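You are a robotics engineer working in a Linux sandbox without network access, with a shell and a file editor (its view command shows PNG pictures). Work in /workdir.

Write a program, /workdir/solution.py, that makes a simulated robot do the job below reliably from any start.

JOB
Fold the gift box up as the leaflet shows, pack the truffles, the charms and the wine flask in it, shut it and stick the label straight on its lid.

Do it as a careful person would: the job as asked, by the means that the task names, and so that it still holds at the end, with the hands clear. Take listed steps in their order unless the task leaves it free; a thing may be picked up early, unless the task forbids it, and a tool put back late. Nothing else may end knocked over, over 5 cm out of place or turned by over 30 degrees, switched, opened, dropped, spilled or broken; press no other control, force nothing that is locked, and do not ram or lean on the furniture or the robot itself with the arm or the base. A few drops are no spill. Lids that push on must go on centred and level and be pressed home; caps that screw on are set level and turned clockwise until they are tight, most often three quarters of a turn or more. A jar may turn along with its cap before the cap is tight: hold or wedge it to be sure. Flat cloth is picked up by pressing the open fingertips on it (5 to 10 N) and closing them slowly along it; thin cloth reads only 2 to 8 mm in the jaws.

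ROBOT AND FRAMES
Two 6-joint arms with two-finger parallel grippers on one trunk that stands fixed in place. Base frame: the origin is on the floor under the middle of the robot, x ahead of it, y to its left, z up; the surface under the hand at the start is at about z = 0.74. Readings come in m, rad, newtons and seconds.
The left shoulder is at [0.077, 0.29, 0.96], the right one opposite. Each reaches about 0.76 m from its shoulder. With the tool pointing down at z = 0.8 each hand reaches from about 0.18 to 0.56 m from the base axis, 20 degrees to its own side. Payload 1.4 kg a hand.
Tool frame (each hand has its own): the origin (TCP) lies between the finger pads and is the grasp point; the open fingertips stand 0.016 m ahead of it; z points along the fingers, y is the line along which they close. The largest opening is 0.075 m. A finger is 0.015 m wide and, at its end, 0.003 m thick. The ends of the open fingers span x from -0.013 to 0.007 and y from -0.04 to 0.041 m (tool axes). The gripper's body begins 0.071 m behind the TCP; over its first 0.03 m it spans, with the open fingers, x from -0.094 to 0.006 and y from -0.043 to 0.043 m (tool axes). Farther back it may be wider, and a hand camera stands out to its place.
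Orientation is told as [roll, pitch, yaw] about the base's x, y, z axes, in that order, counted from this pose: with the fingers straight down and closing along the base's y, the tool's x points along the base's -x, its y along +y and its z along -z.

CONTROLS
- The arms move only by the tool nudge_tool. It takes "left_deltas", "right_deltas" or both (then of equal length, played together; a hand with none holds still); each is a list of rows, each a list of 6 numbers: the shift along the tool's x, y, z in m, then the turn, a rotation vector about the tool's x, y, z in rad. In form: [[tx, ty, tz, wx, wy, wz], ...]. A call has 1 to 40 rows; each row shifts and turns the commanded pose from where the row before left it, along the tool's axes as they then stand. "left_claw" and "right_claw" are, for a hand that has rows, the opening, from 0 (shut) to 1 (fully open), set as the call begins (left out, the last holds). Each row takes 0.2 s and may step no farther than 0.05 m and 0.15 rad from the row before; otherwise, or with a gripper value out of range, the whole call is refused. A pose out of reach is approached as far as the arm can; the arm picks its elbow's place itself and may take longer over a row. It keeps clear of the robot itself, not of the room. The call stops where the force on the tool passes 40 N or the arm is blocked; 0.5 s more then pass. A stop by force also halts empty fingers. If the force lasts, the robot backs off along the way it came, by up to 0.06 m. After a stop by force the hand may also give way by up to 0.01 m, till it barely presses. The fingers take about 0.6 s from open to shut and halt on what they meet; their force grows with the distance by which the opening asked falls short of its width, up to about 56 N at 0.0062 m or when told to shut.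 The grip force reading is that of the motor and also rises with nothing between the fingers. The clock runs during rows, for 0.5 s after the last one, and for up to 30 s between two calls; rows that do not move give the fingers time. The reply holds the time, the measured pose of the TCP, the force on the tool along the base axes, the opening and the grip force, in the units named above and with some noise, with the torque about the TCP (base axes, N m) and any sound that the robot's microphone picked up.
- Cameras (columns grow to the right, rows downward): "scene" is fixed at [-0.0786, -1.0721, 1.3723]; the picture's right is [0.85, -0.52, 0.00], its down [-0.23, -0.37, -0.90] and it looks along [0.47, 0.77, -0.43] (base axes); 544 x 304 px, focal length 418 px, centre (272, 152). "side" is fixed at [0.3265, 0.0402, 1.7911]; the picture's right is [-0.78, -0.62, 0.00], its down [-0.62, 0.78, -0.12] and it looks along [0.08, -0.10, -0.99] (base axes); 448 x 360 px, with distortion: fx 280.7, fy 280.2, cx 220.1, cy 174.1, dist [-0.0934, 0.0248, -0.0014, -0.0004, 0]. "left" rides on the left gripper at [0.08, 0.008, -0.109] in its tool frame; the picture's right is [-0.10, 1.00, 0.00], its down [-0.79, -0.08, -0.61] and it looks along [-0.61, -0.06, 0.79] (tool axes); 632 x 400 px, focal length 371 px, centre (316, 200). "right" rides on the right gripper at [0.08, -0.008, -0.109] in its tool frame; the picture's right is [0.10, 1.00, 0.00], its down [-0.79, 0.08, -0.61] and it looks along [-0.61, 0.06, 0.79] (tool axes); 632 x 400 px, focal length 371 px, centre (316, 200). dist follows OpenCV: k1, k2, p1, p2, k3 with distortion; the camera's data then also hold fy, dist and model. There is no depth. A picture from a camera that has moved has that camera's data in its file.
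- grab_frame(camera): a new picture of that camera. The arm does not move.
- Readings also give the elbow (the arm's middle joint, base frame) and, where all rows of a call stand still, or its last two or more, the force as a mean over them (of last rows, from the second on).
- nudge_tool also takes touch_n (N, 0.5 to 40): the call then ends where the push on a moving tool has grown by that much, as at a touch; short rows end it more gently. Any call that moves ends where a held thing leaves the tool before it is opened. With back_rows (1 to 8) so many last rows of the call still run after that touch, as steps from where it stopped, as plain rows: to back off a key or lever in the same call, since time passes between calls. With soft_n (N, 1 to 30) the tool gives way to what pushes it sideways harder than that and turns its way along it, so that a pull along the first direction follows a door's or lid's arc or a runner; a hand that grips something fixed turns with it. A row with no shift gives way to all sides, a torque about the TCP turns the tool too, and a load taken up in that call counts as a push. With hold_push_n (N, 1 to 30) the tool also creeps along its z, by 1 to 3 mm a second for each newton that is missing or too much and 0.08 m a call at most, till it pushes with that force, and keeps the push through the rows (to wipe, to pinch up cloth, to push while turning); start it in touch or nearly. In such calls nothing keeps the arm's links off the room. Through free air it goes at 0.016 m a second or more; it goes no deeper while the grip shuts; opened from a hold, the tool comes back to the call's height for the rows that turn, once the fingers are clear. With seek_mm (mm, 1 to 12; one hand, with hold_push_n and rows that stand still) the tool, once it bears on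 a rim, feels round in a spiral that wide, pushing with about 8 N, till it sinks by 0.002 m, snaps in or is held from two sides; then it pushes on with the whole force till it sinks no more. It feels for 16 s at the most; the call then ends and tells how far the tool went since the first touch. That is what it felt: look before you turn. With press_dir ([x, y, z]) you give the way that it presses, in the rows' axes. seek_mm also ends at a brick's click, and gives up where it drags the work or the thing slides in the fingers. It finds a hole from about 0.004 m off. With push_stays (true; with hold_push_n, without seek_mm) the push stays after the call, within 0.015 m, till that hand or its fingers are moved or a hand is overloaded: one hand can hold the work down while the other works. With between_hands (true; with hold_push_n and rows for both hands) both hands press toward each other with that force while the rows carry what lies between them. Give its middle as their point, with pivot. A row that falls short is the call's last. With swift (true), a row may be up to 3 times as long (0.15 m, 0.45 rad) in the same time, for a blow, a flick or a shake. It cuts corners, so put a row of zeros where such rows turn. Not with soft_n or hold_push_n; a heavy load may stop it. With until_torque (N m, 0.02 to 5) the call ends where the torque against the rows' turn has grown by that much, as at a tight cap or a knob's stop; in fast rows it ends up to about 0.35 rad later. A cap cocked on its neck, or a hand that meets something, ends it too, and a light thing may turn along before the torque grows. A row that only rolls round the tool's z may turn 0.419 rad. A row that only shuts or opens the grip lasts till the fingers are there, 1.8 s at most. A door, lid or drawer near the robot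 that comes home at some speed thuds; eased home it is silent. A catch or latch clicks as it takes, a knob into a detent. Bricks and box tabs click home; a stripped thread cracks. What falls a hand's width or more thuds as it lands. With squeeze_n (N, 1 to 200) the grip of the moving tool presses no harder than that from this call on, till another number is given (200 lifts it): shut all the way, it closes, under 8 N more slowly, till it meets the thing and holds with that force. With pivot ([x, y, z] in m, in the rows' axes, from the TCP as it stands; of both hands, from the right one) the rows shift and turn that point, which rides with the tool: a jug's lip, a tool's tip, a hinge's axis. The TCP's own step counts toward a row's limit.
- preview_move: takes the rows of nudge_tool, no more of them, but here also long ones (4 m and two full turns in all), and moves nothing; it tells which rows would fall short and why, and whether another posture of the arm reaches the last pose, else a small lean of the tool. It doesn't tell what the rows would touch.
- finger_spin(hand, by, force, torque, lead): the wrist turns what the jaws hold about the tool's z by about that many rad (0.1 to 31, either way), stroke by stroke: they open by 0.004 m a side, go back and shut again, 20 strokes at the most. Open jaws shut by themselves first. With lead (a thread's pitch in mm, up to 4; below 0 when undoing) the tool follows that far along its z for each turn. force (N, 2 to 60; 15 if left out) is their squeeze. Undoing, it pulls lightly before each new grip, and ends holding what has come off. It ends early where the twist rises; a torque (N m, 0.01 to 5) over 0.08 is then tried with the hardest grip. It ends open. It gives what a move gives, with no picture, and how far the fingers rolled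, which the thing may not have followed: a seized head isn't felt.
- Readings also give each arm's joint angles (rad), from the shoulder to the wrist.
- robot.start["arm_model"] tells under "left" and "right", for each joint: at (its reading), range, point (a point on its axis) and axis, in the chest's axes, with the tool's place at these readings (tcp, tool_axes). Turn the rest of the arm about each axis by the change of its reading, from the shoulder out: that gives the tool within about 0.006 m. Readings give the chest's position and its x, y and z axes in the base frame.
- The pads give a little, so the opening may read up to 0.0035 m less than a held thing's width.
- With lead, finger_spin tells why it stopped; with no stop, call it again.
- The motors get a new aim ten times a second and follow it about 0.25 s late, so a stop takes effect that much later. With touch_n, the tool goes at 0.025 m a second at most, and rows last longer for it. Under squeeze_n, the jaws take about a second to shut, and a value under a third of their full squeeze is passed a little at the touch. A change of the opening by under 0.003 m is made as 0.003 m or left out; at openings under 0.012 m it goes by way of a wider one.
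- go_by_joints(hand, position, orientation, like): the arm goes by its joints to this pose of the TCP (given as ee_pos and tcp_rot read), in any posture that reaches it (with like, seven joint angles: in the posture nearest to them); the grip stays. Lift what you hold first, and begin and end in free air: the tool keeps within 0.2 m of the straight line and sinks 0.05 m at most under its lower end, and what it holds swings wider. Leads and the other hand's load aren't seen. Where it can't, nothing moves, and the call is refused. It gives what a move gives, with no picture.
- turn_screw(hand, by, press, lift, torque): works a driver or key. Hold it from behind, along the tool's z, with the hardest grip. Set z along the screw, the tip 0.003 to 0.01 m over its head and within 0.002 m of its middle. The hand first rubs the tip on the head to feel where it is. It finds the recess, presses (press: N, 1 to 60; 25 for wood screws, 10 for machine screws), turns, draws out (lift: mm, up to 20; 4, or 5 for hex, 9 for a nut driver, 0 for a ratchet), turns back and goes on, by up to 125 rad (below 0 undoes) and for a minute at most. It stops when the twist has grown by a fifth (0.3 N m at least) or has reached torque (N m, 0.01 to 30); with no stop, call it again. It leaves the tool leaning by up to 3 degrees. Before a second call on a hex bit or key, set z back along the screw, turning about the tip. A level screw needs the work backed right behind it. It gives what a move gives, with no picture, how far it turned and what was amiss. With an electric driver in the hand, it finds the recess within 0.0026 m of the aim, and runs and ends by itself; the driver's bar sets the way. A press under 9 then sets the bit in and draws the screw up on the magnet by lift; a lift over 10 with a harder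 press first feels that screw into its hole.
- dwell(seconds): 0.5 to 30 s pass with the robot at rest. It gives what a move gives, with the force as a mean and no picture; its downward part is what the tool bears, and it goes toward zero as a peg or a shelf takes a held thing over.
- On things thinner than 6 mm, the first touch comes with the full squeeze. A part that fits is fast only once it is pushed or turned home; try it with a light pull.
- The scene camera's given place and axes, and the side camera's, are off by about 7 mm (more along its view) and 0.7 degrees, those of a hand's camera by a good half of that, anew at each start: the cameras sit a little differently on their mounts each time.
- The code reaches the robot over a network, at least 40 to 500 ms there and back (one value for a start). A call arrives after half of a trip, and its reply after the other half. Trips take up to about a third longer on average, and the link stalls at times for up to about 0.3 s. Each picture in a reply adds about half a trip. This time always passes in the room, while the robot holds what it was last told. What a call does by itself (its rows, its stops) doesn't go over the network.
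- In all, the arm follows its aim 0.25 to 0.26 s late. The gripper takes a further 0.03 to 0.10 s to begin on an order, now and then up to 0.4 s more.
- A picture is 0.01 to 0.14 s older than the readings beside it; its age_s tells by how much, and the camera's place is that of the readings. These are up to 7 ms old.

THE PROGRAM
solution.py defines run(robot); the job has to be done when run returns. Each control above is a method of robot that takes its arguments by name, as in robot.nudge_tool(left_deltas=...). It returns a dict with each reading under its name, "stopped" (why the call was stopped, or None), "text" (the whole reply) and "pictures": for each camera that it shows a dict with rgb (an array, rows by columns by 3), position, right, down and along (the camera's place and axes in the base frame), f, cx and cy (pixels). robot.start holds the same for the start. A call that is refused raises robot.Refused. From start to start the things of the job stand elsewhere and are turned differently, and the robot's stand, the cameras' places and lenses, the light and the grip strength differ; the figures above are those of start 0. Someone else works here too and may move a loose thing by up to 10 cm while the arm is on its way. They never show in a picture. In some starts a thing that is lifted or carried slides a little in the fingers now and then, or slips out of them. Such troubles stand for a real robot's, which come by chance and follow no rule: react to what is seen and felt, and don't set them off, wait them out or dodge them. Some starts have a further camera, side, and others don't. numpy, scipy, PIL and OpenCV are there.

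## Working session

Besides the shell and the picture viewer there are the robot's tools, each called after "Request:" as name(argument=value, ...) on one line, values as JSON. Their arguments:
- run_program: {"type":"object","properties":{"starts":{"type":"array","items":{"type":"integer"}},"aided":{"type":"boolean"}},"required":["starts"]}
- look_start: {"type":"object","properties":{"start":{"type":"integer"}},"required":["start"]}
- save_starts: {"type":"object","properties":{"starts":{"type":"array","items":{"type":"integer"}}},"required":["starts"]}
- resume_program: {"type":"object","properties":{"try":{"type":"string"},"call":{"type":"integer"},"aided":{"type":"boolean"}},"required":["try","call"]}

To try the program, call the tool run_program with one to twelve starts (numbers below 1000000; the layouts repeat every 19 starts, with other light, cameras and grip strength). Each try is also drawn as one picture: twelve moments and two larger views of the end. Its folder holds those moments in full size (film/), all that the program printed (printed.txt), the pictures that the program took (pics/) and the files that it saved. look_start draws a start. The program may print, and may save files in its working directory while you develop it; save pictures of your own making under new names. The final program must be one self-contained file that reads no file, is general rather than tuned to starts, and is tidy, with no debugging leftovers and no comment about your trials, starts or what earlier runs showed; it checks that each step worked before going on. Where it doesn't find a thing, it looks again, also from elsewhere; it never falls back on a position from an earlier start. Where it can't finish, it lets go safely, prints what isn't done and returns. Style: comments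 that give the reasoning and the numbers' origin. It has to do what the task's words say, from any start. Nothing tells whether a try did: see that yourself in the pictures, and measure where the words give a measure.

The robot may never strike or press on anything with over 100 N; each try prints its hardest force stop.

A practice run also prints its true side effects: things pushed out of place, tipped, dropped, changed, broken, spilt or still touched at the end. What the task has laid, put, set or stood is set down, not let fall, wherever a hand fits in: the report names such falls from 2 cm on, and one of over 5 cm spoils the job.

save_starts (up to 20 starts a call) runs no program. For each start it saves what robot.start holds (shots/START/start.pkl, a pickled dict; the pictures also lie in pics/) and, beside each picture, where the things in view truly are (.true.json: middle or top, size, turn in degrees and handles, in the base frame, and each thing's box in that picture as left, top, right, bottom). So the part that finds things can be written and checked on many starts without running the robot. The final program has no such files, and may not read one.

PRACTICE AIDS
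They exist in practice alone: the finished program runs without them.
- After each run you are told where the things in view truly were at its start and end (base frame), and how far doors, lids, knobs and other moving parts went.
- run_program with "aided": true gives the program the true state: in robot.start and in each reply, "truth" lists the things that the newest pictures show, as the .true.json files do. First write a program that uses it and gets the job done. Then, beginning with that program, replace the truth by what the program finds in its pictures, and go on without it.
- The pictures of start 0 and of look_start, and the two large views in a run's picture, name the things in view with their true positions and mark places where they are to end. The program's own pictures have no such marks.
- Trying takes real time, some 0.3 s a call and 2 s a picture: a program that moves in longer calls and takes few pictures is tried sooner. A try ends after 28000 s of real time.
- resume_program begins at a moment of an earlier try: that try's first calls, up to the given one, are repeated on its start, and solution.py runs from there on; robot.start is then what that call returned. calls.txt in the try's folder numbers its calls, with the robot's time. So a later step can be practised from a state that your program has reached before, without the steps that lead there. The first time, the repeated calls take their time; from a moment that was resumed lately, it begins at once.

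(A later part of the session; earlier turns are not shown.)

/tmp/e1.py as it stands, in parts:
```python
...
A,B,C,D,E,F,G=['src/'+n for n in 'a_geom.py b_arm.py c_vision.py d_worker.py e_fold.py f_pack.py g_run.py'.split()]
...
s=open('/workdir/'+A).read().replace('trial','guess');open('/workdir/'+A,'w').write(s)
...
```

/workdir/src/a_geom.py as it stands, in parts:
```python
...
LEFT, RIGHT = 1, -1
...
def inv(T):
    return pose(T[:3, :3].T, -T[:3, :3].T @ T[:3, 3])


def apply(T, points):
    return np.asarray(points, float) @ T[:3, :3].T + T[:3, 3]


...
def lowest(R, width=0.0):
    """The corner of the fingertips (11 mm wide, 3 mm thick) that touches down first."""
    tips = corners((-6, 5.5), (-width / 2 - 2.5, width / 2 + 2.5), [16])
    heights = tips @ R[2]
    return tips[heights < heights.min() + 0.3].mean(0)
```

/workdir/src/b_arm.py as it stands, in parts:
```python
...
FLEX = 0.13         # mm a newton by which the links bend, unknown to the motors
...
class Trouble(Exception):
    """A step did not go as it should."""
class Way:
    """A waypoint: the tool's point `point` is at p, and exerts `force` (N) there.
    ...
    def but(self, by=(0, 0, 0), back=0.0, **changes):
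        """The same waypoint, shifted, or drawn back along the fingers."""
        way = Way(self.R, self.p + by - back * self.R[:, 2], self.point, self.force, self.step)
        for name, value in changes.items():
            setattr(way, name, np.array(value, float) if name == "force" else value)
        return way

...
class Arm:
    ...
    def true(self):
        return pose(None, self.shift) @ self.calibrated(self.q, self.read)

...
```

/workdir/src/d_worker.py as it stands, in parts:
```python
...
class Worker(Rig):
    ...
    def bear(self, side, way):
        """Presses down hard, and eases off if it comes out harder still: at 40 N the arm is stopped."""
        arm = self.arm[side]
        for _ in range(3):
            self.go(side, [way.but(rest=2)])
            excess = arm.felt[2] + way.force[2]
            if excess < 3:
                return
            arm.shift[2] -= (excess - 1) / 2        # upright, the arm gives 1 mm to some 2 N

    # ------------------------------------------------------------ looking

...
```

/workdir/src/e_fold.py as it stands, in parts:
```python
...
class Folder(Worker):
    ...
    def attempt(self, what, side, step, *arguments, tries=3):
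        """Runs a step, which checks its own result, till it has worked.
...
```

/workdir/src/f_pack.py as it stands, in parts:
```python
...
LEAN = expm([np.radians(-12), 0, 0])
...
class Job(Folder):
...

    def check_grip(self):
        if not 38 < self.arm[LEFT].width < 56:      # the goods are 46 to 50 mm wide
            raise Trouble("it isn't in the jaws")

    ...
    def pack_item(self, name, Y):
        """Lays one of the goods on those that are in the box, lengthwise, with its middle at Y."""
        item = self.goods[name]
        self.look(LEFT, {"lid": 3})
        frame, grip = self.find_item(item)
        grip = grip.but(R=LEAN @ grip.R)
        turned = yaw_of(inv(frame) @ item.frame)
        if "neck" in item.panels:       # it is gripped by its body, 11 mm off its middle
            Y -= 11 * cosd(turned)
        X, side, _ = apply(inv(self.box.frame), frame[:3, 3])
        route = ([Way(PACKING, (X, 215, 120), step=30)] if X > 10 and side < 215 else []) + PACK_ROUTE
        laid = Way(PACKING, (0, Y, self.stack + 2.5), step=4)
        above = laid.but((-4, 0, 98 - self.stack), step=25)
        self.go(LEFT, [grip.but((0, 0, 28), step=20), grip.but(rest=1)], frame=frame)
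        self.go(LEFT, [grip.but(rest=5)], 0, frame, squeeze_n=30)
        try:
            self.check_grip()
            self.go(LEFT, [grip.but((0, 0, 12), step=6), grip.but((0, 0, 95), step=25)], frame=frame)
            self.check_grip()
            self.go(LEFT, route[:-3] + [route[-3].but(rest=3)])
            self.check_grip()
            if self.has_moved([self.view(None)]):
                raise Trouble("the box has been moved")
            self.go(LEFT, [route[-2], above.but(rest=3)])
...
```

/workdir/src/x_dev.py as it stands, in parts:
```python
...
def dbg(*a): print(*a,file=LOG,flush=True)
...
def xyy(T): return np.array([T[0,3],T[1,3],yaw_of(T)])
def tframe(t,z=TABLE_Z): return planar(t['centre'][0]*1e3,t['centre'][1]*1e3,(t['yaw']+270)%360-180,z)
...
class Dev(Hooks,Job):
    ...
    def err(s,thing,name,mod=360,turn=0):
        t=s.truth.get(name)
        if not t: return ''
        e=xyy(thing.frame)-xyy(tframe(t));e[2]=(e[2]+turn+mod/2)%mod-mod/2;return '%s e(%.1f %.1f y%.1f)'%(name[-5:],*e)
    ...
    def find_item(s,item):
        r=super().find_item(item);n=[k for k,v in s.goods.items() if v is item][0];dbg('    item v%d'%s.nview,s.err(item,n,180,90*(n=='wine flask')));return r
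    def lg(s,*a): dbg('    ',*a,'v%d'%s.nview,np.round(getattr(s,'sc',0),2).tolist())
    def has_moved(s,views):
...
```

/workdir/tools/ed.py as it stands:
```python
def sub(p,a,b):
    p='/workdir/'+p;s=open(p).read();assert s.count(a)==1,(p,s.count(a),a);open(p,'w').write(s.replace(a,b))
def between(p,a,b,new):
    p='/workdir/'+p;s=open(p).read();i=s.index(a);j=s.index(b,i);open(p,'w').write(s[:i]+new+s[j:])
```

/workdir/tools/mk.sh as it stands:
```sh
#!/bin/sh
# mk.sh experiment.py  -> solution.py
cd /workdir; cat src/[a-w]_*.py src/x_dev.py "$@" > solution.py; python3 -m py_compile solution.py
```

```bash
cd /workdir && sed -n 110,271p src/b_arm.py; sed -n 126,182p src/c_vision.py; sed -n 284,322p src/c_vision.py; sed -n 83,104p src/a_geom.py; grep -n -A28 "def attempt" src/e_fold.py
```

```text
        """
        self.offsets = np.radians(offsets)
        moved = self.chain.forward(self.chain.at + self.offsets)[0] - self.chain.tool
        self.stand = at_start - moved[:3, 3]

    def calibrated(self, q, read):
        """The tool's pose at these readings."""
        T = pose(None, self.stand) @ self.chain.forward(q + self.offsets)[0]
        return T @ inv(self.chain.forward(q)[0]) @ read

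    def true(self):
        return pose(None, self.shift) @ self.calibrated(self.q, self.read)

    def motors_aim(self):
        """Where the robot aims the tool, to judge by the motors' torque."""
        if np.linalg.norm(self.felt) < 3:       # that much is friction
            return self.read
        T, jacobian, _ = self.chain.forward(self.q)
        q = self.q - jacobian.T @ np.r_[self.felt, self.moment] / GAINS
        return self.chain.forward(q)[0] @ inv(T) @ self.read

    def correct(self, by):
        """The tool has been found to lie `by` from where it was thought to be."""
        self.shift = self.shift + by
        self.way = self.way.but(by)

    def astray(self, limit=8):
        return np.linalg.norm(apply(self.true(), self.way.point) - self.way.p) > limit

    def aimed(self, way, q):
        """The readings to ask for: the soft joints must be aimed past a point to push on it."""
        wrench = np.r_[way.force, np.cross(way.R @ way.point, way.force)]
        return q + self.chain.forward(q)[1].T @ wrench / STIFFNESS - self.offsets

    def command(self, way):
        bias = self.aimed(way, self.q_told) - self.q_told
        goal = pose(None, -self.stand - self.shift) @ way.pose()
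        self.q_told, _ = self.chain.inverse(goal, self.q_told, bias)
        return self.chain.forward(self.aimed(way, self.q_told))[0]

    def shortfall(self, ways, frame, margin=4.0, width=OPENING):
        """By about how many mm the waypoints are out of reach, or too near the robot's body.

        `margin` is the degrees that each joint is to have to spare.
        """
        q, (low, high), worst = self.chain.at, self.chain.range.T, 0.0
        for way in ways:
            way = way.within(frame)
            q, miss = self.chain.inverse(pose(None, -self.stand) @ way.pose(), q)
            both = np.array([q, self.aimed(way, q)])
            spare = np.degrees(np.minimum(both - low, high - both).min())
            hand = apply(self.chain.forward(both[1])[0], hand_points(width))
            near = min(clearance(hand, block) for block in BODY)
            worst = max(worst, miss - 0.5 + 3 * max(margin - spare, 0), 8 - near)
        return worst

    def reaches(self, ways, frame, margin=4.0):
        return self.shortfall(ways, frame, margin) <= 0


class Rig:
    """Plays lists of waypoints on one arm or both."""

    def __init__(self, robot):
        self.robot = robot
        self.arm = {s: Arm(s, robot.start) for s in NAME}
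        self.clicks = 0

    def call(self, tool, **arguments):
        reply = getattr(self.robot, tool)(**arguments)
        for arm in self.arm.values():
            arm.update(reply)
        for line in reply["text"].splitlines():
            self.clicks += line.count("click") if line.startswith("heard") else 0
        return reply

    def play(self, paths, opening=None, **options):
        """Moves through paths = {side: [Way, ...]}, given in the base frame.

        Two paths run in step, waypoint by waypoint. `opening` = {side: mm} is set first.
        Gives why the move ended early, or None.
        """
        poses = {s: [] for s in paths}
        for k in range(max(map(len, paths.values()))):
            ways = {s: path[min(k, len(path) - 1)] for s, path in paths.items()}
            n = max(way.rows_from(self.arm[s].way) for s, way in ways.items())
            rest = max(path[k].rest for path in paths.values() if k < len(path))
            for s, way in ways.items():
                arm = self.arm[s]
                poses[s] += [arm.command(way.blend(arm.way, (i + 1) / n)) for i in range(n)]
                poses[s] += [poses[s][-1]] * rest
                arm.way = way
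        for s, width in (opening or {}).items():
            options[NAME[s] + "_claw"] = float(np.clip(width / OPENING, 0, 1))
        return self._send(poses, options)

    def _send(self, poses, options):
        """Sends the poses in calls of at most 40 rows, and takes up a call that has ended early."""
        restarts, why, fell_short = 0, None, {}
        while any(poses.values()) and restarts < 10:
            poses = self._split({s: [self.arm[s].told] + p for s, p in poses.items()})
            rows = {s: self._rows([self.arm[s].told] + p[:40]) for s, p in poses.items()}
            reply = self.call("nudge_tool", **{NAME[s] + "_deltas": rows[s] for s in rows}, **options)
            why, text = reply["stopped"], reply["text"]
            fell_short = dict(re.findall(r"(left|right) hand out of reach[^:]*: row (\d+)", text))
            sent = min([40, *map(int, fell_short.values())])
            for s, p in poses.items():
                arm = self.arm[s]
                if why:
                    arm.told = arm.read
                else:
                    arm.told = arm.motors_aim() if arm.name in fell_short else p[:sent][-1]
            if why:
                sent, restarts = self._rows_done(text, rows), restarts + 3
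                if sent is None:
                    break
            elif fell_short:
                restarts += 1
                if sent < len(p):       # the arm may get past that row farther on
                    sent = min(sent + restarts, len(p) - 1)
            poses = {s: p[sent:] for s, p in poses.items()}
        if not (why or any(self.arm[s].astray() for s in poses if NAME[s] in fell_short)):
            return None
        for s in poses:
            self.arm[s].rebase(self.arm[s].told)
        return why or "a pose is out of reach"

    def _rows_done(self, text, rows):
        """How many rows ran before a stop, if it was a harmless one.

        Card that gives in the jaws is reported as lost, and the jolt of shutting jaws as a push
        on a hand that stands still. The steps check their own grips.
        """
        stop = re.search(r"stopped in row (\d+) \((left|right)", text)
        if not stop:
            return None
        s = LEFT if stop[2] == "left" else RIGHT
        if s not in rows:       # the stop has taken the push off the holding hand
            aim, self.arm[s].told = self.arm[s].told, self.arm[s].read
            self._send({s: [aim]}, {})
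        elif "held thing left" not in text and np.abs(rows[s])[:, :3].sum() > 0.002:
            return None
        return int(stop[1]) - 1

    @staticmethod
    def _split(poses):
        """The poses after the first, with more put in where a step passes 50 mm or 0.15 rad."""
        out = {s: [] for s in poses}
        for k in range(1, len(next(iter(poses.values())))):
            steps = {s: inv(p[k - 1]) @ p[k] for s, p in poses.items()}
            n = max(1 + int(max(np.linalg.norm(d[:3, 3]) / 49,
                                np.linalg.norm(logm(d[:3, :3])) / 0.148))
                    for d in steps.values())
            for s, d in steps.items():
                out[s] += [poses[s][k - 1] @ pose(expm(logm(d[:3, :3]) * t), d[:3, 3] * t)
                           for t in np.arange(1, n + 1) / n]
        return out

    @staticmethod
    def _rows(poses):
        steps = [inv(a) @ b for a, b in zip(poses, poses[1:])]
        return [[*map(float, d[:3, 3] / 1e3), *map(float, logm(d[:3, :3]))] for d in steps]

def sample(image, uv, order=1, outside=np.nan):
    return map_coordinates(image, [uv[..., 1], uv[..., 0]], order=order, cval=outside)


class Thing:
    """Something to find by its silhouette: convex panels, a colour test and a pose.

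    Each panel is a slab between the two `heights`. Unless it is `solid`, only its faces
    have the colour.
    """

    def __init__(self, panels, colour, heights, solid=True):
        self.panels, self.colour, self.heights, self.solid = panels, colour, heights, solid
        self.frame, self.angles = planar(0, 0, 0), {}
        self.marks = [self]             # what it is known by, seen from near
        self.outline, self.rim, self.inside = {}, {}, {}
        for name, (_, _, _, outline) in panels.items():
            points = self.outline[name] = np.c_[outline, np.zeros(len(outline))]
            rim = []
            for a, b in zip(points, np.roll(points, -1, 0)):
                length = np.linalg.norm(b - a)
                along = (b - a) / length
                out = np.cross(along, (0, 0, 1))
                out *= np.sign(out @ (a - points.mean(0)))
                rim += [(a + u * along, along, out) for u in np.arange(2.5, length - 1, 4)]
            self.rim[name] = np.array(rim)
            low, high = points.min(0), points.max(0)
            counts = np.maximum(np.round(np.sqrt((high - low) / 3)), 1)
            grid = corners(*[l + (h - l) * (np.arange(n) + 0.5) / n
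                             for l, h, n in zip(low, high, counts)])
            p, _, out = self.rim[name].transpose(1, 0, 2)
            self.inside[name] = grid[(((grid[:, None] - p) * out).sum(2) < 0).all(1)]

    def __copy__(self):
        twin = object.__new__(Thing)
        twin.__dict__.update(self.__dict__, angles=dict(self.angles))
        return twin

    @classmethod
    def block(cls, size, colour, heights):
        x, y = size[0] / 2, size[1] / 2
        return cls({"body": (None, None, None, _both([(-x, y), (x, y)]))}, colour, heights)

    def hulls(self):
        return [apply(self.frame @ T, np.vstack([self.outline[name] + (0, 0, z) for z in self.heights]))
                for name, T in panel_poses(self.angles, self.panels).items()]

    def cover(self, view):
        mask = np.zeros_like(view.hidden)
        for hull in self.hulls():
            under, over = np.split(hull, 2)
            facing = (view.T[:3, 3] - under[0]) @ (over[0] - under[0]) > 0
            view.paint(mask, hull if self.solid else over if facing else under)
        return mask

    def hangs_on(self, name, crease):
        return np.column_stack(columns + [-slope, -turning(view.pivot)]), local[:, 2]

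    def search(self, views, span, turn, step=10.0, turn_step=6.0, strict=0.0):
        """Tries poses all round the present one, and keeps that which stands out best.

        Gives by how much its colour test exceeds that just outside its silhouette, less
        `strict` times the scatter out there, which tells against the corner of a larger thing.
        """
        poses = panel_poses(self.angles, self.panels)
        top = (0, 0, self.heights[1])
        inside = np.vstack([apply(poses[name], grid + top) for name, grid in self.inside.items()])
        ring = np.vstack([apply(poses[name], rim[::4, 0] + 1.2 * step * rim[::4, 2] + (0, 0, z))
                          for name, rim in self.rim.items() for z in self.heights])
        probes = []
        for view in views:
            wide = copy.copy(view)      # takes in what may come into view at other poses
            wide.f = view.f / 2
            free = sample(self.cover(wide), wide.project(apply(self.frame, ring)), 0, 1) == 0
            probes.append((view, inside, ring[free]))
        shifts = corners(*[np.arange(-span, span + 1, step)] * 2, [0])[:, None]
        best, start = -np.inf, self.frame
        for yaw in np.arange(-turn, turn + 1, turn_step):
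            frame, score = start @ pose(turn_z(yaw)), 0
            for view, *groups in probes:
                means, seen = [], 1.0
                for points in groups:
                    uv = view.project(apply(frame, points) + shifts)
                    values = sample(view.test(self.colour), uv, 0)
                    count = np.isfinite(values).sum(1)
                    means.append(np.nansum(values, 1) / np.maximum(count, 1))
                    seen = np.minimum(seen, count / max(len(points), 1))
                squares = np.nansum((values - means[1][:, None]) ** 2, 1)
                scatter = np.sqrt(squares / np.maximum(count, 1))
                score = score + (means[0] - means[1] - strict * scatter) * np.sqrt(seen) / len(views)
            if score.max() > best:
                best, self.frame = score.max(), pose(None, shifts[score.argmax(), 0]) @ frame
        return best

    def mismatch(self, views):
def corners(xs, ys, zs):
    return np.array(list(itertools.product(xs, ys, zs)), float)


def clearance(points, block):
    """How far the nearest point keeps outside an upright block, given by its corners."""
    beyond = np.maximum(block.min(0) - points, points - block.max(0))
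    return (np.linalg.norm(np.maximum(beyond, 0), axis=1) + np.minimum(beyond.max(1), 0)).min()


def cosd(a):
    return np.cos(np.radians(a))


def sind(a):
    return np.sin(np.radians(a))


def attitude(yaw, lean_x=0.0, lean_y=0.0):
    """Fingers down and turned by yaw; then the wrist leans toward +X and +Y."""
    return expm(np.radians([-lean_y, lean_x, 0])) @ turn_z(yaw) @ FINGERS_DOWN

38:    def attempt(self, what, side, step, *arguments, tries=3):
39-        """Runs a step, which checks its own result, till it has worked.
40-
41-        In between, the hand on `side` looks where the box has got to, unless that is None.
42-        """
43-        holding = set(self.holds)
44-        for k in range(tries):
45-            self.retries = k
46-            try:
47-                return step(*arguments)
48-            except Trouble as trouble:
49-                why = trouble
50-            for s in NAME:
51-                if s in holding and s in self.holds:
52-                    self.hold(s, 8)
53-                else:
54-                    self.withdraw(s)
55-            if side:
56-                self.look(side, LOOSE)
57-        raise Trouble("%s: %s" % (what, why))
58-
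59-    def check(self, side, crease, expected, least, creases=None, spot=NEAR):
60-        """Looks whether a crease has stayed bent."""
61-        self.box.angles[crease] = expected
62-        views = self.look(side, {crease: 7, **(creases or {})}, spot)
63-        self.box.measure(views, crease, np.arange(-100, 31, 5))
64-        if self.box.angles[crease] < least:
65-            raise Trouble("the crease has not stayed bent")
66-
```

```bash
cd /workdir && sed -n 213,218p src/a_geom.py && tools/py - <<'E'
from ed import *
f='src/f_pack.py'
sub(f,'''    def check_grip(self):
''','''    def straddle(self, item, frame, grip):
        """Lowers the open jaws round one of the goods. Gives False if they had to make room first.

        A finger that comes down on a neighbour stops 16 mm over the tray, and its torque tells
        which one it is. The thing is then drawn away from that side by its top.
        """
        arm = self.arm[LEFT]
        self.go(LEFT, [grip.but((0, 0, 28), step=20), grip.but((0, 0, 4), rest=2)], 66, frame)
        T = inv(frame) @ arm.true()
        if arm.felt[2] < 10 or apply(T, lowest(T[:3, :3], arm.width))[2] < 14:
            return True
        away = np.sign(arm.moment @ frame[:3, 1]) * np.array([1, 0, 0])
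        above = Way(grip.R, (0, 0, item.heights[1] + 12), lowest(grip.R), step=10)
        pressing = above.but((0, 0, -12), force=(0, 0, -6), step=4, rest=2)
        drawn = pressing.but(14 * away, force=4 * away + (0, 0, -6), step=3, rest=2)
        self.go(LEFT, [grip.but((0, 0, 35), step=10)], frame=frame)
        self.go(LEFT, [above.but(rest=4), pressing, drawn, drawn.but(force=(0, 0, -2)),
                       above.but(14 * away, step=5), above.but((0, 0, 70), step=20)], 0, frame)
        return False

    def check_grip(self):
''')
sub(f,'''        frame, grip = self.find_item(item)
        grip = grip.but(R=LEAN @ grip.R)
''','''        for _ in range(3):
            frame, grip = self.find_item(item)
            grip = grip.but(R=LEAN @ grip.R)
            if self.straddle(item, frame, grip):
                break
        else:
            raise Trouble("there is no room for the fingers")
''')
sub(f,'''        self.go(LEFT, [grip.but((0, 0, 28), step=20), grip.but(rest=1)], frame=frame)
        self.go(LEFT, [grip.but(rest=5)], 0, frame, squeeze_n=30)
''','''        self.go(LEFT, [grip.but(rest=5)], 0, frame, squeeze_n=30)
''')
sub('src/x_dev.py','''    def lg(s,*a):''','''    def straddle(s,item,frame,grip):
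        go=s.go;A=s.arm[1]
        def g2(*a,**k):
            go(*a,**k);T=inv(frame)@A.true();dbg('      strad low',apply(T,lowest(T[:3,:3],A.width)),'F',frame[:3,:3].T@A.felt,'M',frame[:3,:3].T@A.moment,'lean %.0f'%np.degrees(np.arcsin(grip.R[2,1])))
        s.go=g2
        try: return super().straddle(item,frame,grip)
        finally: del s.go
    def lg(s,*a):''')
sub('src/x_dev.py',"""dbg('    item v%d'%s.nview,s.err(item,n,180,90*(n=='wine flask')))""","""dbg('    item v%d'%s.nview,s.err(item,n,180,90*(n=='wine flask')),*[xyy(tframe(s.truth[k])).round() for k in s.goods if k in s.truth])""")
E
cat > dev/p7.py <<'E'
def run(robot):
    g=robot.g=Dev(robot,'142_start259/c293',293)
    for name, Y in zip(g.goods, (5, 0, 2)):
        try: g.attempt("packing the " + name, None, g.pack_item, name, Y, tries=2)
        except Trouble as t: dbg('STOP',t);return
E
tools/mk.sh dev/p7.py
```

```text
def lowest(R, width=0.0):
    """The corner of the fingertips (11 mm wide, 3 mm thick) that touches down first."""
    tips = corners((-6, 5.5), (-width / 2 - 2.5, width / 2 + 2.5), [16])
    heights = tips @ R[2]
    return tips[heights < heights.min() + 0.3].mean(0)
```

Request:
resume_program(try="142_start259", call=293, aided=true)

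```text
start 259: the program ran to its end; ended at 807 s after 71 calls; force stops 0; side effects: none; picture: runs/143_start259/film.png
truly, at the start (base frame, m): gift box middle [0.28, -0.095, 0.741], turned -105.0 degrees; truffles middle [0.367, 0.269, 0.753], turned -90.0 degrees; gift box inside top [0.284, -0.096, 0.743], turned -105.0 degrees; charms middle [0.282, 0.27, 0.753], turned -90.0 degrees; wine flask middle [0.452, 0.269, 0.755], turned 0.0 degrees; label middle [0.372, -0.445, 0.815], turned -73.0 degrees; gift box left inner wall middle [0.332, 0.105, 0.741], turned to 0.0 degrees (shut 90.0, open 0.0); gift box left wall top middle [0.323, 0.068, 0.741], turned to 0.0 degrees (shut 90.0, open 0.0); gift box back wall middle [0.369, -0.118, 0.741], turned to -0.0 degrees (shut 90.0, open 0.0); gift box right back ear middle [0.338, -0.229, 0.741], turned to 0.0 degrees (shut 90.0, open 0.0); gift box right outer wall middle [0.247, -0.219, 0.741], turned to -0.0 degrees (shut 90.0, open 0.0); gift box left outer wall middle [0.313, 0.03, 0.741], turned to -0.0 degrees (shut 90.0, open 0.0); gift box left front ear middle [0.222, 0.04, 0.741], turned to -0.0 degrees (shut 90.0, open 0.0); gift box right wall top middle [0.237, -0.257, 0.741], turned to 0.0 degrees (shut 90.0, open 0.0); gift box front wall middle [0.191, -0.071, 0.741], turned to 0.0 degrees (shut 90.0, open 0.0); gift box right front ear middle [0.163, -0.183, 0.741], turned to -0.0 degrees (shut 90.0, open 0.0)
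truly, at the end (base frame, m): gift box middle [0.363, -0.029, 0.741], turned -64.0 degrees; truffles middle [0.363, -0.023, 0.751], turned -64.0 degrees; gift box inside top [0.366, -0.027, 0.743], turned -64.0 degrees; charms middle [0.363, -0.028, 0.768], turned -64.0 degrees; wine flask middle [0.363, -0.028, 0.786], turned 24.0 degrees; label middle [0.372, -0.445, 0.815], turned -73.0 degrees; gift box left lid wing middle [0.369, 0.095, 0.867], turned to -1.3 degrees (shut 90.0, open 0.0); gift box left wall top middle [0.323, 0.052, 0.812], turned to 92.8 degrees (shut 90.0, open 0.0); gift box left outer wall middle [0.321, 0.055, 0.777], turned to 89.6 degrees (shut 90.0, open 0.0); gift box left front ear middle [0.295, 0.038, 0.776], turned to 89.5 degrees (shut 90.0, open 0.0); gift box left inner wall middle [0.325, 0.049, 0.777], turned to 86.7 degrees (shut 90.0, open 0.0); gift box left back ear middle [0.351, 0.066, 0.776], turned to 89.5 degrees (shut 90.0, open 0.0); gift box lid middle [0.417, -0.002, 0.867], turned to -1.4 degrees (shut 90.0, open 0.0); gift box tuck flap middle [0.42, 0.0, 0.954], turned to -0.3 degrees (shut 90.0, open 0.0); gift box front wall middle [0.312, -0.054, 0.777], turned to 89.5 degrees (shut 90.0, open 0.0); label feeder middle [0.413, -0.432, 0.777], turned -73.0 degrees
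truly, parts that move: gift box left inner wall turns from 90 (shut) to 0 (open) degrees: 0 at the start, 0 to 110.1 on the way, 86.7 at the end; gift box left wall top turns from 90 (shut) to 0 (open) degrees: 0 at the start, 0 to 97.8 on the way, 92.8 at the end; gift box back wall turns from 90 (shut) to 0 (open) degrees: -0 at the start, -0.1 to 138.6 on the way, 89.1 at the end; gift box right back ear turns from 90 (shut) to 0 (open) degrees: 0 at the start, -0.4 to 144.4 on the way, 89.5 at the end; gift box right outer wall turns from 90 (shut) to 0 (open) degrees: -0 at the start, -3.9 to 90.4 on the way, 89.6 at the end; gift box left outer wall turns from 90 (shut) to 0 (open) degrees: -0 at the start, -0.8 to 90.4 on the way, 89.6 at the end; gift box left front ear turns from 90 (shut) to 0 (open) degrees: -0 at the start, -31.2 to 146.5 on the way, 89.5 at the end; gift box right wall top turns from 90 (shut) to 0 (open) degrees: 0 at the start, 0 to 99.5 on the way, 93.6 at the end
```

```bash
cd /workdir; cut -c1-170 runs/143_start259/dbg.txt
```

```text
    look L v71 q1.00  e(-0.8 -3.1 y0.4) li+3 lt-3 rt-4 ri+4 sh [-2.9  0.4 -0.8]
    item v75 ffles e(-5.8 -2.4 y-0.2) [406.0 254.0   1.0] [283.0 270.0   0.0] [455.0 268.0  91.0]
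      strad low [ 0.1  7.0 18.2] F [-6.1 -1.3 27.1] M [ -20.1 -729.8  -30.0] lean -0
      strad low [ 0.8  7.0 39.6] F [-0.1 -1.2 -2.4] M [ 29.0 -70.4  30.0] lean -0
      strad low [  0.4   1.2 101.6] F [ 1.4 -0.6 -1.2] M [-10.3 -19.9  60.0] lean -0
    settle off 3.3
    item v78 ffles e(-5.8 -2.4 y0.1) [393.0 254.0   1.0] [283.0 270.0   0.0] [455.0 268.0  91.0]
      strad low [-34.7   6.7   9.1] F [-0.4 -1.1  1.1] M [ 19.6 -20.4  50.0] lean -0
    settle off 3.2
     inbox True v80 0
725 c293 pack_item truffles  | B~89 F=90 b=90 lbe=90 lfe=90 li=87 lo=90 lt=93 rbe~90 rfe~90 ri~86 ro~90 rt~94 box(363 -29 y26 t0)
    settle off 4.2
    look L v81 q1.00  e(-1.2 -3.6 y0.1) li+3 lt-3 rt-4 ri+4 sh [-2.1  0.4 -0.4]
    item v85 harms e(-4.7 -1.9 y-0.6) [363.0 -23.0  26.0] [283.0 270.0   0.0] [455.0 268.0  91.0]
      strad low [35.0  5.1 12.9] F [-0.4  0.1  0.7] M [-10.4  39.9 -10.0] lean -0
     inbox True v87 0
762 c322 pack_item charms  | B~89 F=90 b=90 lbe=90 lfe=90 li=87 lo=90 lt=93 rbe~90 rfe~90 ri~86 ro~90 rt~94 box(363 -29 y26 t0)
    look L v88 q1.00  e(-1.0 -3.9 y0.1) li+3 lt-3 rt-4 ri+4 sh [-2.2  0.5 -0.8]
    item v93 flask e(-5.2 -10.5 y2.5) [363.0 -23.0  26.0] [363.0 -28.0  26.0] [455.0 268.0  91.0]
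      strad low [36.1  4.9 13.0] F [1.7 0.2 1.2] M [22.4 38.7 40.0] lean -0
     inbox True v95 0
807 c342 pack_item wine flask  | B~89 F=90 b=90 lbe=90 lfe=90 li=87 lo=90 lt=93 rbe~90 rfe~90 ri~86 ro~90 rt~94 box(363 -29 y26 t0)
```

```bash
cd /workdir && tools/py - <<'E'
from ed import *
f='src/f_pack.py'
sub(f,'''rest=2)], 66, frame)
        T = inv(frame) @ arm.true()
        if arm.felt[2] < 10 or apply(T, lowest(T[:3, :3], arm.width))[2] < 14:
''','''rest=2)], 68, frame)
        T, push = inv(frame) @ arm.true(), arm.felt[2]
        if push < 10 or apply(T, lowest(T[:3, :3], arm.width))[2] + FLEX * push < 14:
''')
E
sed -n 1,62p runs/142_start252/dbg.txt | cut -c1-175 | grep -v "^    look"; grep -a "aimed\|onlid" runs/142_*/dbg.txt | sed 's/runs.142_start//; s/dbg.txt://' | cut -c1-90
```

```text
58 cal t box e(0.3 -0.3 y0.0) [-0.5 -0.8 -1.8 -1.0 -0.4  1.9] [ 1.0 -0.6  4.7  4.2 -1.6 -1.8] w1.5
77 survey  tray e(0.9 3.0 y-1.0) eeder e(-1.6 -1.0 y-0.3)
SAVED s1 call 36 t=77
83 c40 make_room L |  box(393 -76 y-23 t0)
    bear [ 1.1 -1.5 23.5] dz -2.2
117 c36 lift_front  | F~71 box(394 -76 y-23 t0)
127 c61 carry L   | F=83 b=30 box(336 -59 y4 t1)
    bear [ 0.4 -0.6 19.9] dz -3.3
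192 c74 flip  | B~65 F~89 L~8 box(338 -56 y4 t0)
214 c94 overfold_front  | B~62 F=89 L~8 b=62 lo=2 box(334 -61 y4 t4)
244 c109 overfold_front  | B~55 F=90 L~8 b=58 lfe=-24 rfe=-17 box(337 -56 y5 t1)
252 c94 set_front  | B=59 F=90 L~8 lfe=-24 rfe=-18 box(336 -56 y4 t0)
SAVED s2 call 124 t=252
260 c124 carry R   | B=61 F=90 lfe=-24 rfe=-18 box(331 -99 y0 t0)
290 c129 fold_back_ear L  | B~68 F~90 lbe~73 lfe~-24 rfe~-18 box(331 -99 y0 t0)
310 c136 fold_front_ear L | B~68 F~90 lbe~73 lfe~82 rfe~-16 box(333 -102 y-2 t0)
335 c143 raise_flap L | B~68 F~90 lbe~83 lfe~86 lo~76 lt~2 rfe~-17 box(330 -104 y-2 t0)
SAVED s3 call 152 t=335
344 c152 carry R   | B=68 F=90 lbe~83 lfe=86 lo~76 lt~2 rfe=-18 box(329 -1 y1 t0)
377 c157 take_lid  | B~85 F~88 L=4 b=84 lbe=76 lfe=82 lo=32 rfe~-20 box(329 0 y1 t0)
391 c174 roll_wall L | B~85 F=85 L=4 b=83 lbe=90 lfe=90 li=36 lo=90 lt=94 rfe~-20 box(329 0 y1 t0)
397 c178 pinch_wall L | B~85 F=85 L=4 b=87 lbe=90 lfe=90 li=112 lo=90 lt=68 rfe~-20 box(330 0 y0 t0)
   !! stopped in row 3 (left hand): the force on the tool passed its limit at 42 N (the readings are from after the stop); the commanded pose is now the measured one
   !! stopped in row 5 (left hand): the force on the tool passed its limit at 41 N (the readings are from after the stop); the commanded pose is now the measured one
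   !! heard: click, click stopped in row 4 (left hand): the force on the tool passed its limit at 42 N (the readings are from after the stop); the commanded pose is now the me
409 c183 lock_wall L | B=87 F=88 lbe=90 lfe=90 li=100 lo=90 lt=81 rfe~-20 box(331 1 y0 t0)
SAVED s4 call 193 t=413
425 c193 carry L   | B=87 F=88 lbe=90 lfe=90 li=99 lo=90 lt=81 rfe~-20 box(329 54 y0 t0)
    settle off 20.4
455 c198 fold_back_ear R  | B~87 F~88 lbe~90 lfe~90 li~99 lo~90 lt~81 rbe~146 rfe~-20 box(332 56 y1 t0)
476 c205 fold_front_ear R | B~88 F~91 lbe~90 lfe~90 li~99 lo~90 lt~81 rbe~83 rfe~82 box(333 57 y1 t0)
501 c212 raise_flap R | B~88 F~90 lbe~90 lfe~90 li~99 lo~90 lt~82 rbe~83 rfe~88 ri~3 ro~72 rt~10 box(332 59 y1 t0)
516 c221 roll_wall R | B~88 F~90 b=88 lbe=90 lfe=90 li=99 lo=90 lt=82 rbe=90 rfe=90 ri=33 ro=90 rt=100 box(332 59 y1 t0)
522 c225 pinch_wall R | B~88 F~90 b=88 lbe=90 lfe=90 li=99 lo=90 lt=82 rbe=90 rfe=90 ri=109 ro=90 rt=71 box(332 59 y1 t0)
   !! heard: click, click
530 c230 lock_wall R | B~88 F~90 b=88 lbe=90 lfe=90 li=99 lo=90 lt=82 rbe=90 rfe=90 ri=98 ro=90 rt=82 box(332 59 y1 t0)
542 c238 seat_wall L | B~88 F=89 b=88 lbe~90 lfe=90 li=86 lo=90 lt=93 rbe=90 rfe=90 ri=98 ro=90 rt=82 box(332 59 y1 t0)
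560 c247 seat_wall R | B~88 F=89 b=89 lbe=90 lfe=90 li=86 lo=90 lt=95 rbe~90 rfe=90 ri=86 ro=90 rt=93 box(333 62 y1 t1)
SAVED s5 call 251 t=562
567 c251 carry L   | B=89 F=89 lbe=90 lfe=90 li=87 lo=90 lt=94 rbe~90 rfe~90 ri=86 ro~90 rt~93 box(355 -26 y27 t0)
    settle off 6.2
    settle off 2.5
    item v62 ffles e(-3.1 0.3 y-0.3)
250/     aimed [ 0.2  1.0 -0.9] v99 0
250/    onlid v101 [ 0.5 -1.0  0.6] true [ -0.9 -19.9  -1.0]
250/    onlid v103 [ 0.6 -1.1  0.7] true [ -0.9 -19.9  -1.0]
251/     aimed [ 0.6  0.6 -0.5] v97 0
251/    onlid v99 [-4.5 -0.9  0.6] true [ -6.4 -19.0  -1.0]
251/    onlid v101 [-4.4 -0.9  0.7] true [ -6.4 -19.0  -1.0]
252/     aimed [ 4.5  1.6 -1.4] v101 0
252/    onlid v103 [ 5.2 -2.4  0.5] true [  3.6 -20.3  -1.0]
252/    onlid v105 [ 4.9 -2.6  0.6] true [  3.6 -20.3  -1.0]
253/     aimed [ 3.0  1.9 -1.3] v97 0
253/    onlid v99 [ 0.1 -1.9  0.2] true [ -1.4 -20.6  -1.0]
253/    onlid v101 [ 0.3 -2.2  0.7] true [ -1.4 -20.6  -1.0]
254/     aimed [-0.3  1.4 -0.3] v95 0
254/    onlid v97 [ 0.2 -1.3  1.4] true [ -1.9 -20.0   0.0]
254/    onlid v99 [ 0.1 -1.4  1.4] true [ -1.9 -20.0   0.0]
257/     aimed [ 2.9  2.1 -0.4] v99 0
257/    onlid v101 [-4.9 -5.7  0.5] true [ -6.2 -23.4  -1.0]
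257/    onlid v103 [-4.8 -5.8  0.5] true [ -6.2 -23.4  -1.0]
260/     aimed [ 6.8  1.7 -0.7] v104 0
260/    onlid v106 [ 5.8 -2.2  0.2] true [  4.0 -21.1  -1.0]
260/    onlid v108 [ 6.0 -2.5  0.5] true [  5.0 -21.4  -1.0]
261/     aimed [ 2.0  1.2 -0.3] v95 0
261/    onlid v97 [-1.1 -4.2  1.5] true [ -2.4 -22.1  -0.0]
261/    onlid v99 [-1.0 -4.3  1.7] true [ -2.4 -22.1  -0.0]
263/     aimed [ 1.3  2.0 -0.9] v97 0
263/    onlid v99 [1.9 0.1 1.6] true [  0.1 -18.0  -0.0]
263/    onlid v101 [1.9 0.0 1.7] true [  0.1 -18.0  -0.0]
```

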